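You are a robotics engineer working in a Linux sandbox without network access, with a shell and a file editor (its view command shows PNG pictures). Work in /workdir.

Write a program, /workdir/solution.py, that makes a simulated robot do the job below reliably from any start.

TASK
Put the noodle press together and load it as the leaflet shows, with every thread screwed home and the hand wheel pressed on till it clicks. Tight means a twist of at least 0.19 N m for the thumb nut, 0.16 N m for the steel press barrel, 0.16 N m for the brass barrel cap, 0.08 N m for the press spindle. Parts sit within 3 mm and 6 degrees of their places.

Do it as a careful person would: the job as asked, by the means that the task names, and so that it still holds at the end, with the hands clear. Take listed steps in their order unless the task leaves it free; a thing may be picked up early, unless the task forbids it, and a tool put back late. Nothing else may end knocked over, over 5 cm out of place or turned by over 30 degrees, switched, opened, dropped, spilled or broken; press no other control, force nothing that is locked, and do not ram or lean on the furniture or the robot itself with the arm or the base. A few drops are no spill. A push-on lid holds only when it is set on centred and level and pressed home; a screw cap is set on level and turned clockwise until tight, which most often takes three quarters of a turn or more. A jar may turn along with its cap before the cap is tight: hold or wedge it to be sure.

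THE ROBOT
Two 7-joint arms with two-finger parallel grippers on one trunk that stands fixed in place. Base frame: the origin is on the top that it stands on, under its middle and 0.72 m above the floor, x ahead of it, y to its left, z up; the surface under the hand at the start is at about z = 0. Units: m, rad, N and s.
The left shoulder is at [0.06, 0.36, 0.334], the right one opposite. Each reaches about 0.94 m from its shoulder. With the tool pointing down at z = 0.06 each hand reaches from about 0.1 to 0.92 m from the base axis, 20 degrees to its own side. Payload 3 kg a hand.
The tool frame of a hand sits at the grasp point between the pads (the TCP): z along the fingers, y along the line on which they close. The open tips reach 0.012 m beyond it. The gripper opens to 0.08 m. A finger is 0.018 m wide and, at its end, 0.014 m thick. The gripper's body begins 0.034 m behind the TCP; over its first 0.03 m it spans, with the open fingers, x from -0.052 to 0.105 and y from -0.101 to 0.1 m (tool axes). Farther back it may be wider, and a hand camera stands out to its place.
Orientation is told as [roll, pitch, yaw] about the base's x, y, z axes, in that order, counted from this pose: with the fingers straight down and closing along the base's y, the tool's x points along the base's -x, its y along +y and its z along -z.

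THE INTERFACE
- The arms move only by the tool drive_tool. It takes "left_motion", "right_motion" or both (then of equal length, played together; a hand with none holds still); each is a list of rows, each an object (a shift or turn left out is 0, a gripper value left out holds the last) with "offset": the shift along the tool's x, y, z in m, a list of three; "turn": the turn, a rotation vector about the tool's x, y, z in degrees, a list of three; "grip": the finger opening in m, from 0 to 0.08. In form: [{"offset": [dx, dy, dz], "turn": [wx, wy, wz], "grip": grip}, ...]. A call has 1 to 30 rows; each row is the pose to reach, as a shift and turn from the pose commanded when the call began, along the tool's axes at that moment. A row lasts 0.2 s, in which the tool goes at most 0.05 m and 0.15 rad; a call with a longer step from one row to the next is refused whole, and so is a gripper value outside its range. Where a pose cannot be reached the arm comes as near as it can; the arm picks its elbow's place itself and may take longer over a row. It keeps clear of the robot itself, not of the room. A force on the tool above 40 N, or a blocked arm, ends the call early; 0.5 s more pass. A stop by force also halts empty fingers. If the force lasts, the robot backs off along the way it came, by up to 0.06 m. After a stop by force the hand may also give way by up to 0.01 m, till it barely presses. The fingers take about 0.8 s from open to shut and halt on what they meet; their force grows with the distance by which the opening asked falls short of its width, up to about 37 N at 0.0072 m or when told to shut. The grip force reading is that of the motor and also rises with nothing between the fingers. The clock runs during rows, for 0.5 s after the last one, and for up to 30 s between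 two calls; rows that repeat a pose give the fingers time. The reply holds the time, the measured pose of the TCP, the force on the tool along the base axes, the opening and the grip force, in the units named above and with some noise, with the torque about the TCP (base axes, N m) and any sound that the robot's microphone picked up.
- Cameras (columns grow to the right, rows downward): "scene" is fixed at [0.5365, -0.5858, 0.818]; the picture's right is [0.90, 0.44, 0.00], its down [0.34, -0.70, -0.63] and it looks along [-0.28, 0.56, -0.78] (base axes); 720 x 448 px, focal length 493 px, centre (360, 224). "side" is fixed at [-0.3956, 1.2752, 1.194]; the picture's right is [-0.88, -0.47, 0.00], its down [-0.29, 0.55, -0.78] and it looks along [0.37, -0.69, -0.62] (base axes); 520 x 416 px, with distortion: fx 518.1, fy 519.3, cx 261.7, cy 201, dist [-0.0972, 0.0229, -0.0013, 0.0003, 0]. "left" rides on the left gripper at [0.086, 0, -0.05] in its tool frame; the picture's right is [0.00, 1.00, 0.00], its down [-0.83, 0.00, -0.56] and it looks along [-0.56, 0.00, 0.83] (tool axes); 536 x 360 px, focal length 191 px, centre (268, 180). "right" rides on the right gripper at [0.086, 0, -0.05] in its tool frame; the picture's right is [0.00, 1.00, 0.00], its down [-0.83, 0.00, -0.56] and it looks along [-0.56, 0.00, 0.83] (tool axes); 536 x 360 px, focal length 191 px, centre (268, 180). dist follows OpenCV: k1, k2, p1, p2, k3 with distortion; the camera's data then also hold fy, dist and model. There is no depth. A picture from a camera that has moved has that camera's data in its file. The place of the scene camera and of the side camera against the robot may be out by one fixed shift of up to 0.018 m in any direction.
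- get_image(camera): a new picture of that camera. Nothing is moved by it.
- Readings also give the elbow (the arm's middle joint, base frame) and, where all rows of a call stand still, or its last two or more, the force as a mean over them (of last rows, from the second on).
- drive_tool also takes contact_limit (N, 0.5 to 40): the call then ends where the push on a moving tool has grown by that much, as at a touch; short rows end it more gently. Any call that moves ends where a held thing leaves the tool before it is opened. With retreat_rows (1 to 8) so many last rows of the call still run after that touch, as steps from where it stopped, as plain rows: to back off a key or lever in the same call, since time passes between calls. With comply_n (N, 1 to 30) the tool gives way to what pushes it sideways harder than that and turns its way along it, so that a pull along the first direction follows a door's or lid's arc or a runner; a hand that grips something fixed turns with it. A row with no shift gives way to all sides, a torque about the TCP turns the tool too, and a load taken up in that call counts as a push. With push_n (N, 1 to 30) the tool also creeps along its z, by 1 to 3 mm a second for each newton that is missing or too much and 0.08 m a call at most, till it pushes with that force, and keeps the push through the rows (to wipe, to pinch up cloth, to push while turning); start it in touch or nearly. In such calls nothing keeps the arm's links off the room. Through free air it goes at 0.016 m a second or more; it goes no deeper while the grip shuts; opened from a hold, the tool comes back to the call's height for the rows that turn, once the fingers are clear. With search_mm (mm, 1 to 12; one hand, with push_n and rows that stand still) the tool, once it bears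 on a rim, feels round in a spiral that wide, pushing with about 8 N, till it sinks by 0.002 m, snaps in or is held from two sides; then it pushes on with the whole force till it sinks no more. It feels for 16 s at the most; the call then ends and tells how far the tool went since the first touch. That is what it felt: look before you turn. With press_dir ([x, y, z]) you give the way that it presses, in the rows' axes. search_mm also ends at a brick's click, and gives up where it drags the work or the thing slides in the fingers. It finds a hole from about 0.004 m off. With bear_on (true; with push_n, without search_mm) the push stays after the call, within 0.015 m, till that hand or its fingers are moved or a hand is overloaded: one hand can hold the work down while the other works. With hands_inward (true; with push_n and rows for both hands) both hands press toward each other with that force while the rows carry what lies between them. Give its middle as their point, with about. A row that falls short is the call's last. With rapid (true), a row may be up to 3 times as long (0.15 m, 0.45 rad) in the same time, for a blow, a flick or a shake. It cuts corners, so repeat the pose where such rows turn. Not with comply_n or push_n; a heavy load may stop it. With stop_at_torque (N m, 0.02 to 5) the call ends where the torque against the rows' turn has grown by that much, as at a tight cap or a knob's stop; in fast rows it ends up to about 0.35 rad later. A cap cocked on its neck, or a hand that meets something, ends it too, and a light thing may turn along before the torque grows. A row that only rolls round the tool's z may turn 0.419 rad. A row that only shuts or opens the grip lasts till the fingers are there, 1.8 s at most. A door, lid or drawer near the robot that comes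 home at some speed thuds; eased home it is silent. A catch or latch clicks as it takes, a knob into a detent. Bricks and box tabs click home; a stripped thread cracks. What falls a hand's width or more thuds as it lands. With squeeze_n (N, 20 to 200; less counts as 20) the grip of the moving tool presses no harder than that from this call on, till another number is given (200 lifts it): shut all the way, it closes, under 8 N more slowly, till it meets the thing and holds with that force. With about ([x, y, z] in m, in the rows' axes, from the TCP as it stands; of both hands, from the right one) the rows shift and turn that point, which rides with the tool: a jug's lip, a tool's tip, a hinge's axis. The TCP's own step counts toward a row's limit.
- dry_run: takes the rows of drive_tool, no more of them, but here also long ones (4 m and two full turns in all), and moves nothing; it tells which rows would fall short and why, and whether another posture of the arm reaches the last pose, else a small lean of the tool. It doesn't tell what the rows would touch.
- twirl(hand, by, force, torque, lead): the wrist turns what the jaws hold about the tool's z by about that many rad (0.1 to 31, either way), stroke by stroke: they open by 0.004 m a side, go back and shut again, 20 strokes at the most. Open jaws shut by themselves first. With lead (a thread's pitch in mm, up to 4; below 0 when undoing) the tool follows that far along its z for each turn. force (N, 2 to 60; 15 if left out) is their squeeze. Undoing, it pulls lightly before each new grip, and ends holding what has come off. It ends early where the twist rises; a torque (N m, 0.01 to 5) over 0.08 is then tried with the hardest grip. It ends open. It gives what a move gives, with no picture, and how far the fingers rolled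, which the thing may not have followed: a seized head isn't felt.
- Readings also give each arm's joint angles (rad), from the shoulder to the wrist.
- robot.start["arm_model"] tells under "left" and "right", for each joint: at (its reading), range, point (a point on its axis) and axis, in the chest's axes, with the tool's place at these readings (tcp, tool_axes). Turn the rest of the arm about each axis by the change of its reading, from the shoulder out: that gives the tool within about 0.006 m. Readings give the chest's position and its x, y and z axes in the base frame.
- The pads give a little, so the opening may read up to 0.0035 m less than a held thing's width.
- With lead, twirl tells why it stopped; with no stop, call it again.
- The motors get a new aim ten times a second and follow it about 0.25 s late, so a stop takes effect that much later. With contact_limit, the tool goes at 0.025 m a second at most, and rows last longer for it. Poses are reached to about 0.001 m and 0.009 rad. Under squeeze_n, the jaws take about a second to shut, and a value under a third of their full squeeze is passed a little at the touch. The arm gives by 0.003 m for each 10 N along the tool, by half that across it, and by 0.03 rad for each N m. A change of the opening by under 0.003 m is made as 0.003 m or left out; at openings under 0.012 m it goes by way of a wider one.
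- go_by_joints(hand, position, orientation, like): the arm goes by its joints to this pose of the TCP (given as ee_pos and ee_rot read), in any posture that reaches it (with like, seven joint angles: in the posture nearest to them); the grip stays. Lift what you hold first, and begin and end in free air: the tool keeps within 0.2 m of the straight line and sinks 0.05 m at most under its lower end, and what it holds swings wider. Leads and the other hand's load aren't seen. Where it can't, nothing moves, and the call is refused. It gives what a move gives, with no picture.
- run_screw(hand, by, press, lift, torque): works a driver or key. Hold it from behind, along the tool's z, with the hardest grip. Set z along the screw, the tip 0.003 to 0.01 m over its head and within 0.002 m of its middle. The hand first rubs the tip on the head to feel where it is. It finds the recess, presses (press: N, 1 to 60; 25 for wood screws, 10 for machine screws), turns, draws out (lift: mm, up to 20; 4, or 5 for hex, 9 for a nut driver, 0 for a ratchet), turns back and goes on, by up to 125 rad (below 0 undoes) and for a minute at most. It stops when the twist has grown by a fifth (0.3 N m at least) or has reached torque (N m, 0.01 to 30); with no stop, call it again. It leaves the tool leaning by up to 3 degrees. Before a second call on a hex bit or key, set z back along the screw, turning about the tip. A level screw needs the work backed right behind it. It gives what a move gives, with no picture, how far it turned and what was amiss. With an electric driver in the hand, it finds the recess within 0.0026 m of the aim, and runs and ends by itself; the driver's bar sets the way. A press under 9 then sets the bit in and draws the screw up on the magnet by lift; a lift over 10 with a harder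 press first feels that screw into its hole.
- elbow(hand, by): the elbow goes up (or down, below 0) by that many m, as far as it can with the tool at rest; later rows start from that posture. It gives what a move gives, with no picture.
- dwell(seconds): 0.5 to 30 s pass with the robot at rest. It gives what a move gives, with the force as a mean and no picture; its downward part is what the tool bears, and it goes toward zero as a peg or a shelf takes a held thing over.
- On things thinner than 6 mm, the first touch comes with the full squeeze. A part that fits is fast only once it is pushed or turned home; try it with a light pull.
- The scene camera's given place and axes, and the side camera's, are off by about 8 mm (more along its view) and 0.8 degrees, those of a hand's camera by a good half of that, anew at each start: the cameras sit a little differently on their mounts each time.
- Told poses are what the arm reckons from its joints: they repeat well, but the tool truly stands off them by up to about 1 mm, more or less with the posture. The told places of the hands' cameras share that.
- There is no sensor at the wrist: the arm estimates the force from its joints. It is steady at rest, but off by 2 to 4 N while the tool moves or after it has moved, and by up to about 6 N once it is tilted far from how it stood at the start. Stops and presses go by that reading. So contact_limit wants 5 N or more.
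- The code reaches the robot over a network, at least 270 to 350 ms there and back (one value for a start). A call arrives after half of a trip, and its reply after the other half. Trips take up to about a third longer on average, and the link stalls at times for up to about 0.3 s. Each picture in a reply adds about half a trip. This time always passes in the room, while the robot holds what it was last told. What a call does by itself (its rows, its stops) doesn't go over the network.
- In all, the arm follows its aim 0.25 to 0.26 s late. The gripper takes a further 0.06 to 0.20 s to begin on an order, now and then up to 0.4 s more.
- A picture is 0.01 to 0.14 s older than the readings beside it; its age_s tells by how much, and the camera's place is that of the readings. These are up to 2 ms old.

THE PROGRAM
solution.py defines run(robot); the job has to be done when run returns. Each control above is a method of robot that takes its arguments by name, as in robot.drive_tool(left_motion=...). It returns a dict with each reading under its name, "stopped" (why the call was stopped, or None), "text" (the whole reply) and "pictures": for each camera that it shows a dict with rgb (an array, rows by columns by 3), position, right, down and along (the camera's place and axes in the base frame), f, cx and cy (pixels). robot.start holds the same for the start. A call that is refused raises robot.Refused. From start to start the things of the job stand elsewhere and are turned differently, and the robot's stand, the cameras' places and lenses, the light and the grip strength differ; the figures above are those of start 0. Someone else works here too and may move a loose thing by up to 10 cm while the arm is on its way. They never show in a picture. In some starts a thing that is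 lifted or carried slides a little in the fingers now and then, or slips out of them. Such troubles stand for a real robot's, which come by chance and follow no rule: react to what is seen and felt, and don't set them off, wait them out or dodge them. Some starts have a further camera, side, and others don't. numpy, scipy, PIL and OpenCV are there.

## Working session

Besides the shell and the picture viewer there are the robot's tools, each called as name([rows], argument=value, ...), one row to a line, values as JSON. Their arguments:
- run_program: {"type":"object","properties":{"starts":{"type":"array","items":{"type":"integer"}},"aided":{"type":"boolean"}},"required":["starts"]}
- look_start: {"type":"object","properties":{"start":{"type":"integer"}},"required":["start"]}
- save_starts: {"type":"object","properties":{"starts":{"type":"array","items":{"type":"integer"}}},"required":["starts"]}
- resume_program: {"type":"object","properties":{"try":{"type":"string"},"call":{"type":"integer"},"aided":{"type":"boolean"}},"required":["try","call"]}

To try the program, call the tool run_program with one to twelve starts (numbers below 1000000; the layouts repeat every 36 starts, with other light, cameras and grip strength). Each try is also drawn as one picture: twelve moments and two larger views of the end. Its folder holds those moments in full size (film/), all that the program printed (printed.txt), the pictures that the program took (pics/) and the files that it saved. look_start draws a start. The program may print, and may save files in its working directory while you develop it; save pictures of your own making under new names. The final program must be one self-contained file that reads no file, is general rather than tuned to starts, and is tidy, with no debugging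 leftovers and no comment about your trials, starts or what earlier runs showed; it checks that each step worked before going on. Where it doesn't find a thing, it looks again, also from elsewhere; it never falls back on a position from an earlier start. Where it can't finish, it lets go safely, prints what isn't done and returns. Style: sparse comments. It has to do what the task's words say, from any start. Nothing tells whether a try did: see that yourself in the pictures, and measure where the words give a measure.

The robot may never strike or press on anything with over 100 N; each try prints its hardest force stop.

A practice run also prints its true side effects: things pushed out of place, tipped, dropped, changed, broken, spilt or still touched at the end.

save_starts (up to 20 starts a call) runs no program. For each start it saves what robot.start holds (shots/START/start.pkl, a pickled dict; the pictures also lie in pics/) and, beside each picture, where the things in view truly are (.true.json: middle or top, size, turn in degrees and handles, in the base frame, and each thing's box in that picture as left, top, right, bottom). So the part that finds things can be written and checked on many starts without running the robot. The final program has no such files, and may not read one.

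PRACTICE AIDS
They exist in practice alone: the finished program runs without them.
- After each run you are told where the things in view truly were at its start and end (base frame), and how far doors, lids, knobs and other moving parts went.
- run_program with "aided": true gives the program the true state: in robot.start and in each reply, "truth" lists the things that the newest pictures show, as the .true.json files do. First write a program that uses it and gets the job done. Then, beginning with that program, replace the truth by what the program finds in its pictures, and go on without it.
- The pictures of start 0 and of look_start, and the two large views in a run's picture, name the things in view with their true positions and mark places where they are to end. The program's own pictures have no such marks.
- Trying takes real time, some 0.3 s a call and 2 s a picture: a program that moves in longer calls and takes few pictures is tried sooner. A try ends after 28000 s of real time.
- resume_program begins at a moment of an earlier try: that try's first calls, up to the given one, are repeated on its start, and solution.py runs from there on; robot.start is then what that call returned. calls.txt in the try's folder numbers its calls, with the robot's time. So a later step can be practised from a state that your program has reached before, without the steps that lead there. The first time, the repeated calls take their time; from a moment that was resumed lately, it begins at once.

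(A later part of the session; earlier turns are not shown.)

```bash
cd /workdir && cat dev/bench.py && sed -n 1,250p dev/job.py
```

```text
CIRCLE = np.arange(24) * np.pi / 12
TABLE = (-0.08, -0.95), (0.7, 0.95)
FLOOR = block([0, 0, 1, 0])
FIXTURES = [prism([[-0.112, -0.03, 0.1], [-0.112, 0.03, 0], [0.052, -0.03, 0], [0.052, 0.03, 0]]),
            prism([[x, y, 0.055] for x in (-0.055, 0.035) for y in (-0.045, 0.045)])]
UNSEEN = [block([0, 0, 1, 0.11]), block([0, 0, 1, 0.25], [-0.819, 0, 0.574, -0.342]), block([-1, 0, 0, -0.78])]
SURVEY = ((-0.9, 0.36, 0.24, 0, 0.45), (-0.1, 0.36, 0.24, 0, 0.45), (0.7, 0.36, 0.24, 0, 0.45), (1.3, 0.36, 0.24, 0, 0.45),
          (1.1, 0.42, 0.24, 3, 0), (0.6, 0.46, 0.26, 3, 0), (-0.2, 0.42, 0.26, 3, 0), (-0.9, 0.42, 0.24, 1.5, 0.2))


class Bench:
    """The robot and what it knows of the table."""

    def __init__(self, robot):
        self.robot, self.last, self.sounds = robot, robot.start, ''
        self.arms = [Arm(self, side) for side in ('left', 'right')]
        self.room, self.things, self.active, self.surveys = UNSEEN, [], None, 0
        self.aim, self.shunned = None, []

    def call(self, name, **arguments):
        try:
            self.last = getattr(self.robot, name)(**arguments)
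        except self.robot.Refused as refusal:
            raise Setback(f'{name} was refused: {refusal}') from None
        self.sounds += ''.join(line for line in self.last['text'].split('\n') if line.startswith('heard'))
        return self.last

    def ask(self, name, **arguments):
        return getattr(self.robot, name)(**arguments)['text']

    def picture(self, arm):
        return self.robot.get_image(camera=arm.side)['pictures'][arm.side]

    def look(self, arm):
        return View(self.picture(arm), arm.lens, arm.mount, arm.opening)

    def named(self, name):
        return next(thing for thing in self.things if thing.name == name)

    def blocks(self, *skipped):
        skipped += tuple(arm.held for arm in self.arms)
        return np.array(self.room + [b for thing in self.things if thing not in skipped for b in thing.blocks()])

    def park(self, arm):
        (p,), (R,) = arm.poses(PARKED)
        for attempt in range(3):
            if np.linalg.norm(arm.p - p) < 0.02 or arm.travel(PARKED, [*self.blocks(), FLOOR]):
                break
            if attempt == 0:
                arm.line(np.r_[arm.p[:2], 0.5], speed=0.12)
            elif attempt == 1 and arm.p[2] > 0.38:
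                arm.untwist(p + 0.2 * UP, R)
            else:
                raise Setback(f'the {arm.side} arm has no way to its rest')
        if abs(arm.q - PARKED).max() > 1 and not arm.held:
            with suppress(Setback):
                arm.untwist(p, R)

    def rank(self, arm, options, blocks, opening, graze=0.0):
        """(cost, posture, poses) for those lists of poses that the arm can go through with the hand clear, or all but at the last."""
        balls, out = hand_balls(opening), []
        for poses in options:
            p, R = (np.array(x) for x in zip(*poses))
            gaps = np.minimum(hand_gap(p, R, blocks, balls), 4 * hand_gap(p, R, [FLOOR], balls[balls[:, 2] < -0.03]) - 0.01)
            q, cost = arm.posture(poses, blocks) if min(*gaps[:-1], gaps[-1] + graze, gaps[0]) > 0.0005 else (None, None)
            if q is not None:
                cost += 3 * max(0, 1 - gaps.min() / 0.02) ** 2 + 3000 * max(0, 0.0005 - gaps[-1]) + arm.failures
                cost += sum(hand is arm and np.linalg.norm(at - p[-1]) < 0.02 and angle_between(axes, R[-1]) < 0.4
                            for hand, at, axes in self.shunned)
                out.append((cost, q, poses))
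        return sorted(out, key=lambda option: option[0])

    def choose(self, options, blocks, opening):
        """The arm that suits some options best, with its ranking of them."""
        ranked = {arm: self.rank(arm, options, blocks, opening) for arm in self.arms}
        return min(ranked.items(), key=lambda x: (x[1][0][0] if x[1] else np.inf) + 2 * (x[0] is not self.active))

    def widest(self, p, R, least):
        """How far the fingers have room to open at a pose."""
        gaps = {x: min(hand_gap(p, R, self.blocks(), hand_balls(x)), 0.003) for x in (0.08, 0.06, 0.04, least) if x >= least}
        return max(gaps, key=gaps.get)

    def go(self, arm, ranked, least=None, needed=True):
        """Takes the hand to the first pose of the best option that proves to be in reach; gives that option's poses."""
        for afresh in range(1 + needed) if ranked else ():
            self.park(arm.twin)
            self.active = arm
            if afresh or (abs(arm.q[2]) > 1.8 or abs(arm.q[4]) > 1.7) and not arm.held:
                self.park(arm)
            for _, q, poses in sorted(ranked, key=lambda option: option[0] + 0.15 * abs(option[1] - arm.q).max())[:8]:
                self.aim = arm, *poses[-1]
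                if arm.travel(q, [*self.blocks(), FLOOR], poses[1:], None if least is None else self.widest(*poses[0], least)):
                    return poses
        if needed:
            arm.failures += 2
            raise Setback(f'the {arm.side} arm found no way')

    def sight(self, arm, rolls=1):
        """Views with the hand rolled round its own axis, and a last one from where it is."""
        p, R, q = arm.p, arm.R, arm.q
        views, sides, balls = [], set(), np.vstack([hand_balls(arm.opening), arm.load])
        for angle in (1.6, -1.6, 1.1, -1.1, 0.7, -0.7):
            Q = q + np.linspace(0, -arm.outward * angle, 9)[:, None] * np.eye(7)[6]
            if len(sides) < rolls and (angle > 0) not in sides and arm.low[6] + 0.2 < Q[-1, 6] < arm.high[6] - 0.2 \
                    and arm.gaps(Q, [], arm.twin.q)[0].min() > 0.015 and hand_gap(*arm.poses(Q), [*self.blocks(), FLOOR], balls).min() > 0.008:
                sides.add(angle > 0)
                if arm.roll(angle):
                    views.append(self.look(arm))
                    arm.roll(-angle)
                else:
                    arm.move(p, R)
        arm.move(p, R)
        return views + [self.look(arm)]

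    def survey(self):
        """Views of the whole table from both hands, from other places each time."""
        room, self.room, views = self.room, UNSEEN, []
        try:
            for arm in self.arms:
                self.park(arm.twin)
                shots, self.active = [], arm
                for swing, radius, z, roll, tilt in SURVEY:
                    way = -arm.outward * swing + 0.3 * np.sin(2 * self.surveys)
                    pose = arm.shoulder * [1, 1, 0] + [radius * np.cos(way), radius * np.sin(way), z], down(way - arm.outward * roll) @ turn(1, tilt)
                    q, _ = arm.posture([pose], self.blocks())
                    if q is not None and arm.travel(q, self.blocks(), grip=0.08):
                        arm.line()
                        shots.append((self.picture(arm), arm.p, arm.R))
                if arm.mount is None:
                    arm.mount, arm.shift, arm.skew = mounting(shots)
                    arm.lens.grey = np.median([shot[0]['rgb'][:240:8, ::8] for shot in shots], axis=(0, 1, 2))
                views += [View(shot[0], arm.lens, arm.mount) for shot in shots]
        finally:
            self.room, self.surveys = room, self.surveys + 1
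        return views

    def overlook(self, point):
        """Views of the table round a point, from four sides."""
        views = []
        for way in np.arange(4) * np.pi / 2:
            options = [[(point * [1, 1, 0] + turn(2, way + aside) @ [-reach, 0, z], down(way + aside) @ turn(1, tilt))]
                       for aside in (-0.5, 0, 0.5) for z in (0.24, 0.27) for reach, tilt in ((0.03, 0), (0.1, 0), (0.12, 0.45), (0.2, 0.45))]
            with suppress(Setback):
                if self.go(self.active, self.rank(self.active, options, self.blocks(), 0.08), 0.08, False):
                    views += self.sight(self.active, 0)
        return views

    def peer(self, point):
        """Views of a point from close by."""
        views = []
        for distance, tilt in ((0.08, 0), (0.1, 0.5), (0.15, 0), (0.15, 0.7)):
            hands = [down(yaw) @ turn(1, tilt) for yaw in CIRCLE[::2]]
            with suppress(Setback):
                if len(views) < 2 and self.go(*self.choose([[(point - distance * R[:, 2], R)] for R in hands], self.blocks(), 0.08), 0.08, False):
                    views += self.sight(self.active, 2)
        return views

    def explore(self):
        """Finds the base plate, the leaflets, the parts and the room that other things take up."""
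        for arm in self.arms:
            arm.line(np.r_[min(arm.p[0], 0.58) if arm.p[2] > 0.29 else arm.p[0], arm.p[1], max(arm.p[2], 0.37)])
        for arm in sorted(self.arms, key=lambda arm: -arm.outward * arm.p[1]):
            self.park(arm)
        views, lenses = self.survey(), [arm.lens for arm in self.arms]
        calibrate(views, lenses)
        chart = Chart(views, *TABLE)
        things = chart.find('base', [])
        if not things:
            raise Setback('the base plate was not found')
        base = things[0]
        leaflets = [x for x in chart.find('leaflet', things, count=6, least=0.55) if 0.27 < x.p[0] < 0.6]
        things += leaflets
        for name in ('rack', 'bridge', 'dish', 'ring', 'cap', 'die', 'nut', 'wheel', 'piston', 'dough', 'barrel', 'spindle'):
            things += chart.find(name, things, LIES[name] if name == 'spindle' else (0,), 1 + (name == 'nut'), base.p)
            if name in ('dish', 'barrel'):
                adjust([x for x in things if x.name != 'leaflet'], views, lenses=lenses)
        things += [leg for rack in things if rack.name == 'rack' for leg in racked(rack, views)[:2]]
        chart = Chart(views, (-0.08, base.p[1] - 0.62), (0.7, base.p[1] + 0.62))
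        beyond = [block([0, 0, 1, 0.11], [0, -side, 0, -0.62 - side * base.p[1]]) for side in (-1, 1)]
        wall = block([-1, 0, 0, -max([x.p[0] for x in leaflets] + [0.43]) - 0.235])
        self.things, self.room = things, FIXTURES + beyond + [wall] + chart.clutter(things)

    def tune(self, arm):
        """Measures the camera's place on the hand more finely, from close above the base plate or a large part."""
        for target in [x for x in self.things if x.name in ('base', 'bridge', 'dish', 'cap') and not arm.lens.tuned]:
            options = [[(target.p + z * UP, down(yaw)) for z in (0.15, 0.075)] for yaw in CIRCLE]
            ranked = [(cost + abs(q[6] + 0.8), q, poses) for cost, q, poses in self.rank(arm, options, self.blocks(), 0.08) if cost < 4]
            views = []
            for pose in self.go(arm, ranked, 0.08, False) or ():
                arm.move(*pose)
                views += self.sight(arm, 2)
            if views:
                near = [x for x in self.things if x.name not in ('leaflet', 'leg', 'spindle') and np.linalg.norm(x.p - target.p) < 0.3]
                adjust(near, views, [x for x in self.things if x.name in ('leaflet', 'leg', 'barrel')], (4, 3, 2, 1.5, 1.5), [arm.lens])
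                arm.lens.tuned = True
                return

    def refit(self, thing, views, radius=0.004, tips=False):
        """Corrects a thing's pose from views of it; gives its likeness there."""
        others, turning = nearby(thing, self.things), thing.lying or thing.name in ANGULAR
        if radius:
            thing.free = ON_TABLE if turning else ON_TABLE[:2]
            turns = np.arange(-8, 9) * 0.05 if radius > 0.01 else np.arange(-3, 4) * 0.03
            search(thing, views, radius, turns if turning else (0,), others)
        free = [np.r_[0.003 * axis, 0, 0, 0] for axis in np.eye(3)[:2]] + [np.r_[0, 0, 0.001 * (len(views) > 1) + 1e-5, 0, 0, 0]]
        free += [np.r_[0, 0, 0, 0.05 * UP]] * bool(turning)
        if thing.lying:
            free += [np.r_[0, 0, 0, 0.03 * unit(np.cross(thing.axis, UP))]]
        elif tips:
            free += [np.r_[0, 0, 0, 0.02 * axis] for axis in np.eye(3)[:2]]
        thing.free = np.array(free)
        adjust([thing], views, others)
        if thing.name == 'leg' and thing.lying:
            orient(thing, views, others)
        return likeness(thing, views, others)


# For each part: the height and width at which it is gripped; the heights of its foot above what carries it when it
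# first can touch, when it is let go and when it is home; and for a thread its pitch in mm and the twist to give it.
Part = namedtuple('Part', 'title grip width support entry stop home pitch twist', defaults=(0, 0))
PARTS = {
    'dish': Part('catch dish', 0.024, 0.0065, 'base', 0.0132, 0.01, 0.01),
    'leg': Part('leg', 0.057, 0.014, 'base', 0.03, 0.01, 0.01),
    'bridge': Part('bridge', 0.023, 0.051, 'base', 0.0955, 0.074, 0.074),
    'nut': Part('thumb nut', 0.0145, 0.026, 'bridge', 0.0215, 0.0175, 0.0095, 1.25, 0.28),
    'die': Part('die', 0.0145, 0.044, 'bridge', 0.0195, 0.0175, 0.0095),
    'ring': Part('seal ring', 0.015, 0.0055, 'bridge', 0.0195, 0.0175, 0.0175),
    'barrel': Part('barrel', 0.052, 0.045, 'bridge', 0.0195, 0.0166, 0.012, 1.5, 0.26),
    'dough': Part('dough', 0.034, 0.034, 'barrel', 0.064, 0.045, 0.0065),
    'piston': Part('piston', 0.0265, 0.016, 'barrel', 0.064, 0.052, 0.04),
    'cap': Part('barrel cap', 0.0145, 0.054, 'barrel', 0.064, 0.0583, 0.0542, 1.5, 0.26),
    'spindle': Part('spindle', 0.046, 0.024, 'cap', 0.026, 0.0203, 0.0105, 2.5, 0.13),
    'wheel': Part('hand wheel', 0.0145, 0.053, 'cap', 0.0695, 0.06, 0.0581),
}
STEPS = (('dish', 0), ('leg', -1), ('leg', 1), ('bridge', 0), ('nut', -1), ('nut', 1), ('die', 0), ('ring', 0),
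         ('barrel', 0), ('dough', 0), ('piston', 0), ('cap', 0), ('spindle', 0), ('wheel', 0))
# Parts that are pinched by their wall: its radius and slant. Parts of another width below some height: both of these.
WALLS = {'dish': (0.044, 0.47), 'ring': (0.0198, 0)}
WAISTS = {'spindle': (0.033, 0.0114), 'piston': (0.021, 0.036), 'barrel': (0.035, 0.058)}
# Where along their length some lying parts are gripped, and the openings by which the fingers close on a soft one.
SIDE_GRIPS = {'spindle': (0.042, 0.048, 0.022), 'leg': (0.057, 0.035, 0.012), 'dough': (0.026,)}
SOFT = {'dough': (0.035, 0.032, 0.032)}
TILTS = (0, 0.3, -0.4, 0.5, 0.7, 0.85, 1.0)
CERTAIN, PATIENCE = 0.8, 10


def raised(thing):
    return thing.p[2] > 0.0075 and thing.tilt < 0.55


def tips(R):
    """How far the finger tips reach below the TCP."""
    return abs(R[2]) @ [0.011, 0.02, 0.0135]


def pinch(part, p, R):
    """Where fingers that close at a pose meet a part, in its own axes: the middle, the faces' normal and the width."""
    spec, at, across = PARTS[part.name], (p - part.p) @ part.R, R[:, 1] @ part.R
    if abs(across[2]) > 0.8:
        return part.length / 2 * UP, np.sign(across[2]) * UP, part.length
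    across = unit(across * (abs(across) == abs(across).max() if part.name == 'leg' else [1, 1, 0]))
    if part.name in WALLS:
        (radius, slant), side = WALLS[part.name], np.sign(at @ across)
        return side * radius * across + spec.grip * UP, across * np.cos(slant) - side * UP * np.sin(slant), spec.width
    height, width = WAISTS.get(part.name, (-1, 0))
    return at[2] * UP, across, width if at[2] < height else spec.width


def settled(part, p, R):
    """The place and axes, in the tool's, that a part takes when the fingers close on it."""
    middle, normal, _ = pinch(part, p, R)
    axes = Rotation.from_rotvec(np.cross(R.T @ part.R @ normal, [0, 1, 0])).as_matrix() @ R.T @ part.R
    return R.T @ (part.at(middle) - p) * [1, 0, 1] - axes @ middle, axes


def grasps(part, tilts):
    """The hand's poses round a part, for some tilts about the line on which the fingers close, each with its drawback."""
    spec, step = PARTS[part.name], {'piston': 0.012, 'bridge': 0.0085}.get(part.name, 0)
    heading = np.arctan2(part.axis[1], part.axis[0])
    for tilt in tilts:
        lowest = 0.001 + tips(turn(1, tilt))
        if part.name in WALLS:
            radius, slant = WALLS[part.name]
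            for yaw, side, less in product(CIRCLE[::2], (-1, 1), (0, 0.12, 0.32) if slant else (0,)):
                R = part.R @ down(yaw)
                wall = part.at([0, 0, max(spec.grip, lowest)]) + side * R[:, 1] * (radius - 0.009 * less)
                yield wall, lean(side * R[:, 1], slant - less) @ R @ turn(1, tilt), 1.5 * abs(tilt) + 4 * less
        elif not part.lying:
            inverted = part.axis[2] < 0
            p = part.at([0, 0, 0.008 if inverted else max(spec.grip, lowest + step)])
            for yaw in CIRCLE[::6 if part.name == 'leg' else 1]:
                yield np.r_[p[:2], max(p[2], lowest)], part.R @ turn(1, np.pi * inverted) @ down(yaw) @ turn(1, tilt), 1.5 * abs(tilt)
        else:
            usual = (0.008 if part.tilt > 2 else max(spec.grip, 0.0175 + step),)
            places = [(along, 0, min(2 * i, 3)) for i, along in enumerate(SIDE_GRIPS.get(part.name, usual))]
            places += [(part.length / 2, np.pi / 2, 3)] * bool(part.length < 0.066 and abs(part.axis[2]) < 0.2)
            for (along, across, drawback), flip in product(places, (0, np.pi)):
                p = part.at([0, 0, along])
                yield np.r_[p[:2], max(p[2], lowest + 0.001)], down(heading + across + flip) @ turn(1, tilt), drawback + 0.5 * abs(tilt)


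class Job(Bench):
    """Builds the press, one part after another."""

    def __init__(self, robot):
        super().__init__(robot)
        self.done, self.side, self.goal, self.tight, self.fast = [], 0, None, False, False

    @property
    def centre(self):
        """The middle of the space that both hands reach well."""
        return np.array([0.3, self.named('base').p[1] / 3, 0])

    def seat(self, part, height):
        """The part as it would stand over its place in the press."""
        support = self.named(PARTS[part.name].support)
        return Thing(part.name, support.at([self.side * SPAN, 0, height]), turn(2, support.yaw))

    def offset(self, part):
        """How far a part is from its home: sideways and upward."""
        away = part.p - self.seat(part, PARTS[part.name].home).p
        return np.linalg.norm(away[:2]), away[2]

    def placings(self, arm, part, hold, goal):
        """The ranked ways in which a hand with some hold on a part can bring it to a goal.

        A part that the hand cannot hold quite as it is to rest is set down on one edge and left to tip.
        """
        spec, seating, ranked = PARTS[part.name], raised(goal), []
        own = turn(2, -np.arctan2(hold[1][2, 1], hold[1][2, 0]) * goal.lying)
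        exact, cloud = goal.R @ own @ hold[1].T, goal.cloud()
        width = pinch(Thing(part.name, *hold), np.zeros(3), np.eye(3))[2]
        slant = np.arccos(min(-exact[2, 2], 1))
        most = 0.33 if part.name == 'dish' else 0 if seating or part.name == 'leg' else 0.24
        for slack in sorted({min(slant, most * f) for f in (0, 0.4, 0.7, 1)}):
            tip = lean(exact[:, 2], slack) if slack else np.eye(3)
            edge = cloud[(cloud @ tip[2]).argmin()]
            p, R = edge + tip @ (goal.p - exact @ hold[0] - edge), tip @ exact
            drop = 0 if seating else max(tips(R) - p[2], 0)
            if drop < 0.006 and slant - slack < (0.14 if seating and part.name not in ('spindle', 'dish') else 1.05):
                above = spec.entry - spec.stop + 0.03 if seating else 0.04
                yaws = (0,) if goal.lying else CIRCLE[::{'leg': 6, 'bridge': 12}.get(part.name, 1)]
                options = [[(goal.p + turn(2, yaw) @ (p - goal.p) + (z + drop) * UP, turn(2, yaw) @ R) for z in (above, 0.003)] for yaw in yaws]
                ranked += [(cost + 6 * slack + 300 * drop, q, poses) for cost, q, poses in self.rank(arm, options, self.blocks(part), width + PLAY)]
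            if ranked and min(x[0] for x in ranked) < 3:
                break
        return ranked

    def takings(self, part, goal, tilts):
        """The cost of the best way to move a part to a goal, the arm for it and its ranked grasps."""
        best, blocks = (np.inf, None, []), self.blocks(part)
        for arm in self.arms:
            onward, ranked = {}, []
            for p, R, drawback in grasps(part, tilts):
                hold = settled(part, p, R)
                kind = tuple(np.round(np.r_[10 * hold[0], hold[1].ravel() if part.name == 'bridge' else hold[1][:, 2]], 2))
                if onward.get(kind) == np.inf:
                    continue
                for cost, q, poses in self.rank(arm, [[(p + 0.05 * UP, R), (p, R)]], blocks, pinch(part, p, R)[2] + PLAY, 0.003):
                    if kind not in onward:
                        onward[kind] = min([x[0] for x in self.placings(arm, part, hold, goal)], default=np.inf)
                    ranked += [(cost + onward[kind] + drawback, q, poses)] * bool(onward[kind] < np.inf)
            cost = min([x[0] for x in ranked], default=np.inf) + 0.3 * (arm is not self.active)
            best = min(best, (cost, arm, ranked), key=lambda x: x[0])
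        return best

    def direct(self, part):
        """As takings, for the way from where a part is straight to its seat."""
        tilts = (0,) if part.tilt < 0.55 else (0.45, 0.6, 0.75) if part.name == 'spindle' else ()
        return self.takings(part, self.seat(part, PARTS[part.name].stop), tilts)

    def spots(self, part, tilt):
        """Free places on the table for a part at some tilt, each with the cost of going on from there."""
        base, out = self.named('base'), []
        points = np.array([(x, y, 0.004) for x in np.arange(0.12, 0.5, 0.02) for y in base.p[1] + np.arange(-0.4, 0.41, 0.02)])
        room = clearance(self.blocks(part), points[:, None], np.ptp(part.cloud(), axis=0).max() / 2)
        worth = np.minimum(room, 0.045) - 0.1 * np.linalg.norm(points - self.centre, axis=1)
        worth[(room < 0.012) | (np.linalg.norm(points - part.p, axis=1) < 0.05) & (part is not self.active.held)] = -1
        kept = part.p, part.R
        for _ in range(6):
            if worth.max() > -1:
                point = points[worth.argmax()] * [1, 1, 0]
                worth[np.linalg.norm(points - point, axis=1) < 0.08] = -1
                for yaw in CIRCLE[::3] if 0 < tilt < 180 else CIRCLE[:12:4] if part.name in ANGULAR else (0,):
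                    goal = resting(part.name, point, tilt, yaw)
                    part.p, part.R = goal.p, goal.R
                    if tilt == 0 or part.name == 'spindle':
                        out.append((self.direct(part)[0], goal))
                    else:
                        out.append((min(self.takings(part, resting(part.name, point), (0.85, -0.4, 1.0))[0] + 4, 16) if tilt < 115 else 18, goal))
        part.p, part.R = kept
        return sorted([x for x in out if x[0] < np.inf], key=lambda x: x[0])

    @staticmethod
    def rests(part):
        """The tilts at which a part may be put down on its way, the nearest to its seat first."""
        side = LIES.get(part.name, (0,))[0]
        return (side,) if part.name == 'spindle' else (0,) if part.tilt < 0.55 else (0, side) if part.tilt < 2 else (side, 180)

    def take(self, part, aside=False):
        """Picks a part up so that it can go to its seat, or else to a better place or rest on the table."""
        self.goal = self.seat(part, PARTS[part.name].stop) if not aside else None
        cost, arm, ranked = (np.inf, None, []) if aside else self.direct(part)
        for tilt in self.rests(part):
            for later, goal in self.spots(part, tilt) if cost > 7 and not (ranked and tilt != self.rests(part)[0]) else ():
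                if cost <= max(later + 2, 7):
                    break
                way = self.takings(part, goal, TILTS)
                if max(way[0], later) + 2 < cost:
                    (_, arm, ranked), cost, self.goal = way, max(way[0], later) + 2, goal
        if not ranked:
            part.sure = False
            self.shove(part)
            raise Setback('no hand could take it where it lay')
        p, R, moved = self.approach(arm, part, ranked)
        if moved:
            return
        width = pinch(part, p, R)[2]
        arm.grip(width + PLAY)
        arm.move(p + 0.025 * UP, R)
        if not arm.lower(p, R):
            part.sure = False
            arm.line(arm.p + 0.04 * UP)
            raise Setback('the fingers met something on their way down')
        if self.last['stopped']:
            arm.line(arm.p + 0.001 * UP, R)
        for opening in SOFT.get(part.name, (0,)):
            arm.grip(opening)
        if abs(arm.opening - width + 0.001) > min(0.005, width / 2):
            part.sure = False
            arm.grip(max(arm.opening, width) + PLAY)
            arm.line(arm.p + 0.05 * UP)
            raise Setback('the fingers did not close on it')
        arm.carry(part, *settled(part, arm.p, arm.R))
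        arm.move(arm.p + 0.045 * UP, speed=0.08)
        self.feel(arm, self.look(arm))

    def shove(self, part):
        """Pushes a part out into the open with the finger tips, if there is a free way."""
        cloud, blocks, lengths, ways = part.cloud(), self.blocks(part), np.arange(15) * 0.01, []
        places, hands, _ = (np.array(x) for x in zip(*grasps(part, (0, 0.5))))
        for way in CIRCLE:
            shifts = lengths[:, None] * turn(2, way)[:, 0]
            gaps = clearance(blocks, cloud + shifts[:, None], 0)
            room = hand_gap(places + shifts[:, None], hands, blocks, hand_balls(PARTS[part.name].width + PLAY)).clip(None, 0.01).mean(1)
            worth = room - 0.03 * lengths - 0.1 * np.linalg.norm(part.middle + shifts - self.centre, axis=1)
            least = np.minimum.accumulate(gaps)
            worth = (worth - worth[0]) * np.clip(1 + least / 0.009, 0, 1)
            ways += [(worth[i], way, shifts[i]) for i in {worth.argmax(), worth[:7].argmax()} if worth[i] > 0.001]
        for _, way, shift in sorted(ways, key=lambda x: -x[0]) if part.lying or part.name != 'leg' else ():
            options = []
            for yaw, tilt in product(CIRCLE[::3], TILTS):
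                R = down(way + yaw) @ turn(1, tilt)
                starts = np.r_[part.middle[:2], max(cloud[:, 2].min(), 0) + tips(R) + 0.002] - np.outer(np.arange(60) * 0.003, unit(shift))
                p = starts[np.argmax(hand_gap(starts, R, part.blocks(), hand_balls(0)) > 0.004)]
                options.append([(p + 0.05 * UP, R), (p, R), (p + shift / 2, R), (p + shift, R)])
            arm, ranked = self.choose(options, blocks, 0)
            poses = self.go(arm, [x for x in ranked if x[0] < CRAMPED], 0, False)
            if poses:
                arm.grip(0)
                if arm.lower(*poses[1]):
                    arm.line(*poses[-1], speed=0.02, contact_limit=8)
                    part.p = part.p + (arm.p - poses[1][0]) * [1, 1, 0]
                arm.line(arm.p + 0.05 * UP - 0.1 * shift, speed=0.06)
                return
```

```bash
cd /workdir && sed -n 251,510p dev/job.py
```

```text
    def approach(self, arm, part, ranked):
        """Goes above a grasp and measures the part from there; gives the grasp anew, and whether it is much changed."""
        p, R = self.go(arm, ranked, PARTS[part.name].width + PLAY)[1]
        before, views = Thing(part.name, part.p, part.R), self.sight(arm)
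        for radius, least in ((0.006, 0.75), (0.016, 0.5))[int(part.lying):]:
            if self.refit(part, views, radius) > least:
                angle = np.arctan2(*(part.R @ before.R.T)[1::-1, 0])
                place = part.at((p - before.p) @ before.R) if part.lying else part.p + turn(2, angle) @ (p - before.p)
                return place, turn(2, angle) @ R, np.linalg.norm(place - p) > 0.006 or abs(angle) > 0.15
            part.p, part.R = before.p, before.R
        part.sure = False
        raise Setback('it was not where it had been')

    def feel(self, arm, view):
        """Measures whether the held part has slid or turned in the fingers, or is gone."""
        part, (x, y, z) = arm.held, view.R.T
        part.p, part.R = view.p + view.R @ arm.hold[0], view.R @ arm.hold[1]
        width, fall = pinch(part, view.p, view.R)[2], unit(y * y[2] - UP)
        steps, best = np.arange(-4, 31) * 0.0005, None
        bar = 1.25 * agreement(part, [view], (), steps[2:7, None] * fall).max() + 0.03
        for tip, twist in product(np.arange(-6, 7) * 0.04, np.arange(-4, 5) * 0.015 if part.name == 'bridge' else (0,)):
            change = Rotation.from_rotvec(tip * y + twist * z).as_matrix()
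            guess = Thing(part.name, view.p + change @ (part.p - view.p), change @ part.R)
            scores = agreement(guess, [view], (), steps[:, None] * fall) * (0.85 if tip else 1)
            if scores.max() > bar:
                bar, best = scores.max(), (guess.p + steps[scores.argmax()] * fall, guess.R)
        if best:
            part.p, part.R = best
            part.free = np.array([np.r_[0.001 * fall, 0, 0, 0], np.r_[0, 0, 0, 0.01 * y]])
            adjust([part], [view])
        if part.name == 'bridge':
            part.free = np.array([np.r_[0, 0, 0, 0.01 * z], np.r_[0.0002 * x, 0, 0, 0], np.r_[0.0002 * y, 0, 0, 0]])
            adjust([part], [view])
        arm.carry(part, view.R.T @ (part.p - view.p), view.R.T @ part.R)
        part.free = np.diag([0.002, 0.002, 0.001, 0, 0, 0])[:3]
        adjust([part], [view])
        score = likeness(part, [view])
        if score < 0.55 and (part.name in SOFT or arm.opening < width - min(0.004, 0.6 * width)):
            arm.lose()
        return score

    def deliver(self, arm):
        """Brings the held part to its goal, or else to a free place on the table, and lets go of it there."""
        part, spec = arm.held, PARTS[arm.held.name]
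        ranked = self.placings(arm, part, arm.hold, self.goal) if self.goal else []
        for tilt in (0, *LIES.get(part.name, ()))[part.name == 'spindle':]:
            for _, goal in self.spots(part, tilt) if not ranked else ():
                if not ranked:
                    self.goal, ranked = goal, self.placings(arm, part, arm.hold, goal)
        goal, self.goal = self.goal, None
        p, R = self.go(arm, ranked)[1]
        wanted = Thing(part.name, p - 0.003 * UP + R @ arm.hold[0], R @ arm.hold[1])
        views = self.sight(arm, int(raised(goal) and part.name not in WALLS))
        self.feel(arm, views[-1])
        if raised(goal):
            part.p = part.p + UP
            self.refit(self.named(spec.support), views, 0.003)
            seat = self.seat(part, spec.stop)
            wanted.moved(np.r_[seat.p - goal.p, wrap(seat.yaw - goal.yaw) * UP])
        if raised(goal) and part.name != 'dish':
            self.insert(arm, wanted)
        else:
            p, R = arm.bringing(wanted)
            arm.move(p + 0.008 * UP, R, speed=0.06)
            arm.line(p - 0.001 * UP, R, speed=0.01, contact_limit=6)
        if part.name == 'wheel' and raised(goal):
            self.press(arm)
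        part.p, part.R = goal.p, goal.R if goal.lying or goal.tilt > 2 else turn(2, wanted.yaw)
        arm.carry(None)
        arm.grip(arm.opening + PLAY)
        self.inspect(arm, part)

    def insert(self, arm, goal):
        """Lowers the held part into its seat, trying beside the aim where it catches on the rim."""
        spec = PARTS[arm.held.name]
        depth, along = spec.entry - spec.stop, unit(np.cross(arm.R[:, 1], UP))
        rings = (0, (0, 0)), (1, (0, 6, 3, 9)), (1.9, (0, 6, 2, 8, 4, 10)), (2.9, (0, 6))
        for radius, angle in [(r, a) for r, angles in rings for a in angles]:
            p, R = arm.bringing(goal)
            if angle_between(R, arm.R) > 0.15:
                break
            aim = p + radius / 1000 * turn(2, angle * np.pi / 6) @ along
            arm.move(aim + (depth + 0.003) * UP, R, speed=0.06)
            arm.line(aim - 0.001 * UP * (arm.held.name not in SOFT), R, speed=0.01, contact_limit=6)
            if arm.p[2] - p[2] < np.clip(0.003, 0.33 * depth, 0.55 * depth):
                return
            arm.line(np.r_[arm.p[:2], max(p[2] + depth, arm.p[2]) + 0.003], R, speed=0.04)
            self.feel(arm, self.look(arm))
        arm.line(arm.p + 0.03 * UP)
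        raise Setback('it would not go in')

    def press(self, arm):
        """Pushes the held wheel down, harder each time, until it clicks."""
        for force in (14, 22, 30):
            self.fast = 'snap' in self.sounds or 'click' in self.sounds
            if not self.fast:
                arm.play([{}] * 10, push_n=force)
        self.fast = 'snap' in self.sounds or 'click' in self.sounds

    def inspect(self, arm, part):
        """Draws the hand back and measures where the part has come to rest."""
        seated, part.sure = raised(part), False
        arm.line(arm.p - 0.03 * arm.R[:, 2], speed=0.08)
        arm.line(arm.p + (0.06 if part.name == 'dough' else 0.025) * UP, grip=0.03 if part.name == 'dish' else self.widest(arm.p, arm.R, arm.opening))
        views = self.sight(arm)
        part.sure = (self.gauge(part, views) if seated else self.refit(part, views, 0.02 if part.lying else 0.008)) > 0.5

    def gauge(self, part, views):
        """Measures how deep a part sits in its seat; gives its likeness there."""
        spec = PARTS[part.name]
        self.refit(self.named(spec.support), views, 0)
        part.p, part.R = self.seat(part, spec.home).p, turn(2, part.yaw)
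        heights = np.arange(-0.002, spec.entry - spec.home + 0.003, 0.0005)[:, None] * UP
        part.p = part.p + heights[agreement(part, views, nearby(part, self.things), heights).argmax()]
        return self.refit(part, views, 0, True)

    def fasten(self, part):
        """Takes a part that sits on its thread or peg from above, and screws or presses it down."""
        spec, above = PARTS[part.name], self.offset(part)[1]
        part.R = turn(2, part.yaw)
        options = [[(p + 0.055 * UP, R), (p + 0.001 * UP, R)] for p, R, _ in grasps(part, (0,))]
        arm, ranked = self.choose(options, self.blocks(part), spec.width + PLAY)
        p, R = part.at([0, 0, spec.grip + 0.001]), arm.R
        if arm is not self.active or R[2, 2] > -0.998 or np.linalg.norm((arm.p - p)[:2]) > 0.01:
            p, R, _ = self.approach(arm, part, ranked)
        R = down(np.arctan2(-R[1, 0], -R[0, 0]))
        arm.move(p + 0.025 * UP, R, grip=spec.width + PLAY, rest=2)
        arm.lower(p, R)
        if part.name == 'wheel':
            arm.grip(0)
            self.press(arm)
            arm.grip(spec.width + PLAY)
            self.fast = self.fast or above < 0.0008
        else:
            turns = float(np.clip(above / spec.pitch * 2000 * np.pi + 6, 6, 31))
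            reply = self.call('twirl', hand=arm.side, by=turns, force=15, torque=spec.twist, lead=spec.pitch)
            stopped = 'torque asked for' in (reply['stopped'] or '')
            # A thread that is tight from the first stroke on gives no rise in the twist.
            self.fast = self.tight and (stopped or above < 0.0015)
            self.tight = stopped or self.fast
        self.inspect(arm, part)

    def seek(self, part, views, low, high):
        """The poses, best first, at which some views show a part: on the table, in the rack or on other things."""
        chart, base = Chart([view.without(self.things) for view in views], low, high), self.named('base')
        found = chart.find(part.name, self.things, (0, *LIES.get(part.name, ())), 3, base.p, 0.35)
        if part.name == 'leg':
            fixed = [x for x in self.things if x.name not in ('leg', 'rack') or x in self.done]
            for rack in Chart(views, low, high).find('rack', fixed, near=base.p):
                self.things = [x for x in self.things if x.name != 'rack'] + [rack]
                found += racked(rack, views)
        if max([x.score for x in found], default=0) < CERTAIN:
            found += chart.askew(part.name, self.things)
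        for leg in [x for x in found if x.name == 'leg' and x.lying]:
            orient(leg, facing(leg, chart.views, 4), nearby(leg, self.things))
        return distinct(found, 0.35)

    def hunt(self, part):
        """Looks for a part at its seat and round the place where it was last known, and then over the whole table."""
        spec, last, seen = PARTS[part.name], part.middle, []
        seat = self.seat(part, spec.home) if any(x.name == spec.support for x in self.things) else None
        self.things = [x for x in self.things if x is not part]
        if seat and np.linalg.norm((last - seat.p)[:2]) < 0.07:
            views, guess = self.peer(seat.middle + (spec.entry - spec.home) * UP), Thing(part.name, seat.p, seat.R)
            guess.score = self.gauge(guess, views) if views else 0
            heights = {max(spec.entry - spec.home + z, 0) for z in (-1, -0.008, 0, 0.008)}
            seen = [guess] if guess.score > 0.75 else perched(seat, heights, views, nearby(seat, self.things))
        for enough, wide in ((0.7, False), (0.6, True)):
            if not seen or seen[0].score < enough:
                views = self.survey() if wide else self.overlook(last)
                for guess in self.seek(part, views, *(TABLE if wide else (last - 0.22, last + 0.22)))[:3] if views else ():
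                    if not seen or seen[0].score < CERTAIN:
                        self.things.append(guess)
                        close = self.peer(guess.middle)
                        self.things.remove(guess)
                        found = self.seek(part, close + facing(guess, views, 2), guess.middle - 0.12, guess.middle + 0.12)
                        seen = distinct(seen + found, 0)
        if not seen or seen[0].score < 0.5:
            raise Setback('it is nowhere to be seen')
        part.p, part.R, part.sure = seen[0].p, seen[0].R, True
        # Where the rack has been moved, the leg that was found may be the one that was known elsewhere.
        for twin in [x for x in self.things if x.name == part.name and x not in self.done and x.covers(part)]:
            twin.p, twin.sure = last * [1, 1, 0], False
        self.things.append(part)

    def prepare(self):
        """Gets to know the table and the cameras, and moves loose parts off the base plate."""
        for _ in range(PATIENCE):
            try:
                if not self.things:
                    self.explore()
                for arm in self.arms[::-1]:
                    self.tune(arm)
                plate = self.named('base').blocks()
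                for part in [x for x in self.things if x.name in PARTS]:
                    for _ in range(4):
                        if self.active.held:
                            self.deliver(self.active)
                        elif not part.sure:
                            self.hunt(part)
                        elif clearance(plate, part.cloud(), 0) < 0.003:
                            self.take(part, aside=True)
                return
            except Setback as setback:
                print(setback)

    def build(self, name, side):
        """Works at one part until it is home; tells whether it is."""
        spec, self.side, self.sounds, self.shunned = PARTS[name], side, '', []
        self.tight, self.fast, setbacks = False, not spec.pitch and name != 'wheel', 0
        loose = [x for x in self.things if x.name == name and x not in self.done]
        part = min(loose, key=lambda x: self.offset(x)[0] + (not x.sure), default=Thing(name, self.named('base').p))
        part.sure = part.sure and bool(loose)
        for arm in self.arms:
            arm.failures = 0
        for _ in range(40):
            try:
                aside, above = self.offset(part)
                if self.active.held:
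                    self.deliver(self.active)
                elif not part.sure:
                    self.hunt(part)
                elif aside < 0.0025 and part.tilt < 0.09 and -0.004 < above < 0.0025 and self.fast:
                    self.done.append(part)
                    return True
                elif aside < 0.0025 and part.tilt < 0.12 and -0.003 < above < spec.stop - spec.home + 0.002 \
                        and (spec.pitch or name == 'wheel'):
                    self.fasten(part)
                else:
                    self.take(part)
            except Setback as setback:
                print(f'{spec.title}: {setback}')
                setbacks, self.shunned = setbacks + 1, self.shunned + [self.aim] * bool(self.aim)
                if setbacks > PATIENCE:
                    break
        return False

    def finish(self):
        """Sets down whatever is still held and takes both hands away."""
        for arm in sorted(self.arms, key=lambda arm: arm is not self.active):
            for _ in range(3):
                try:
                    if arm.held:
                        self.goal = None
                        self.deliver(arm)
                    self.park(arm)
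                except Setback as setback:
                    print(setback)


def run(robot):
    job, steps = Job(robot), list(STEPS)
    job.prepare()
    while job.things and steps and job.build(*steps[0]):
        steps.pop(0)
    job.finish()
    print('not done: ' + ', '.join(PARTS[name].title for name, _ in steps) if steps else 'the press is built and loaded')
```

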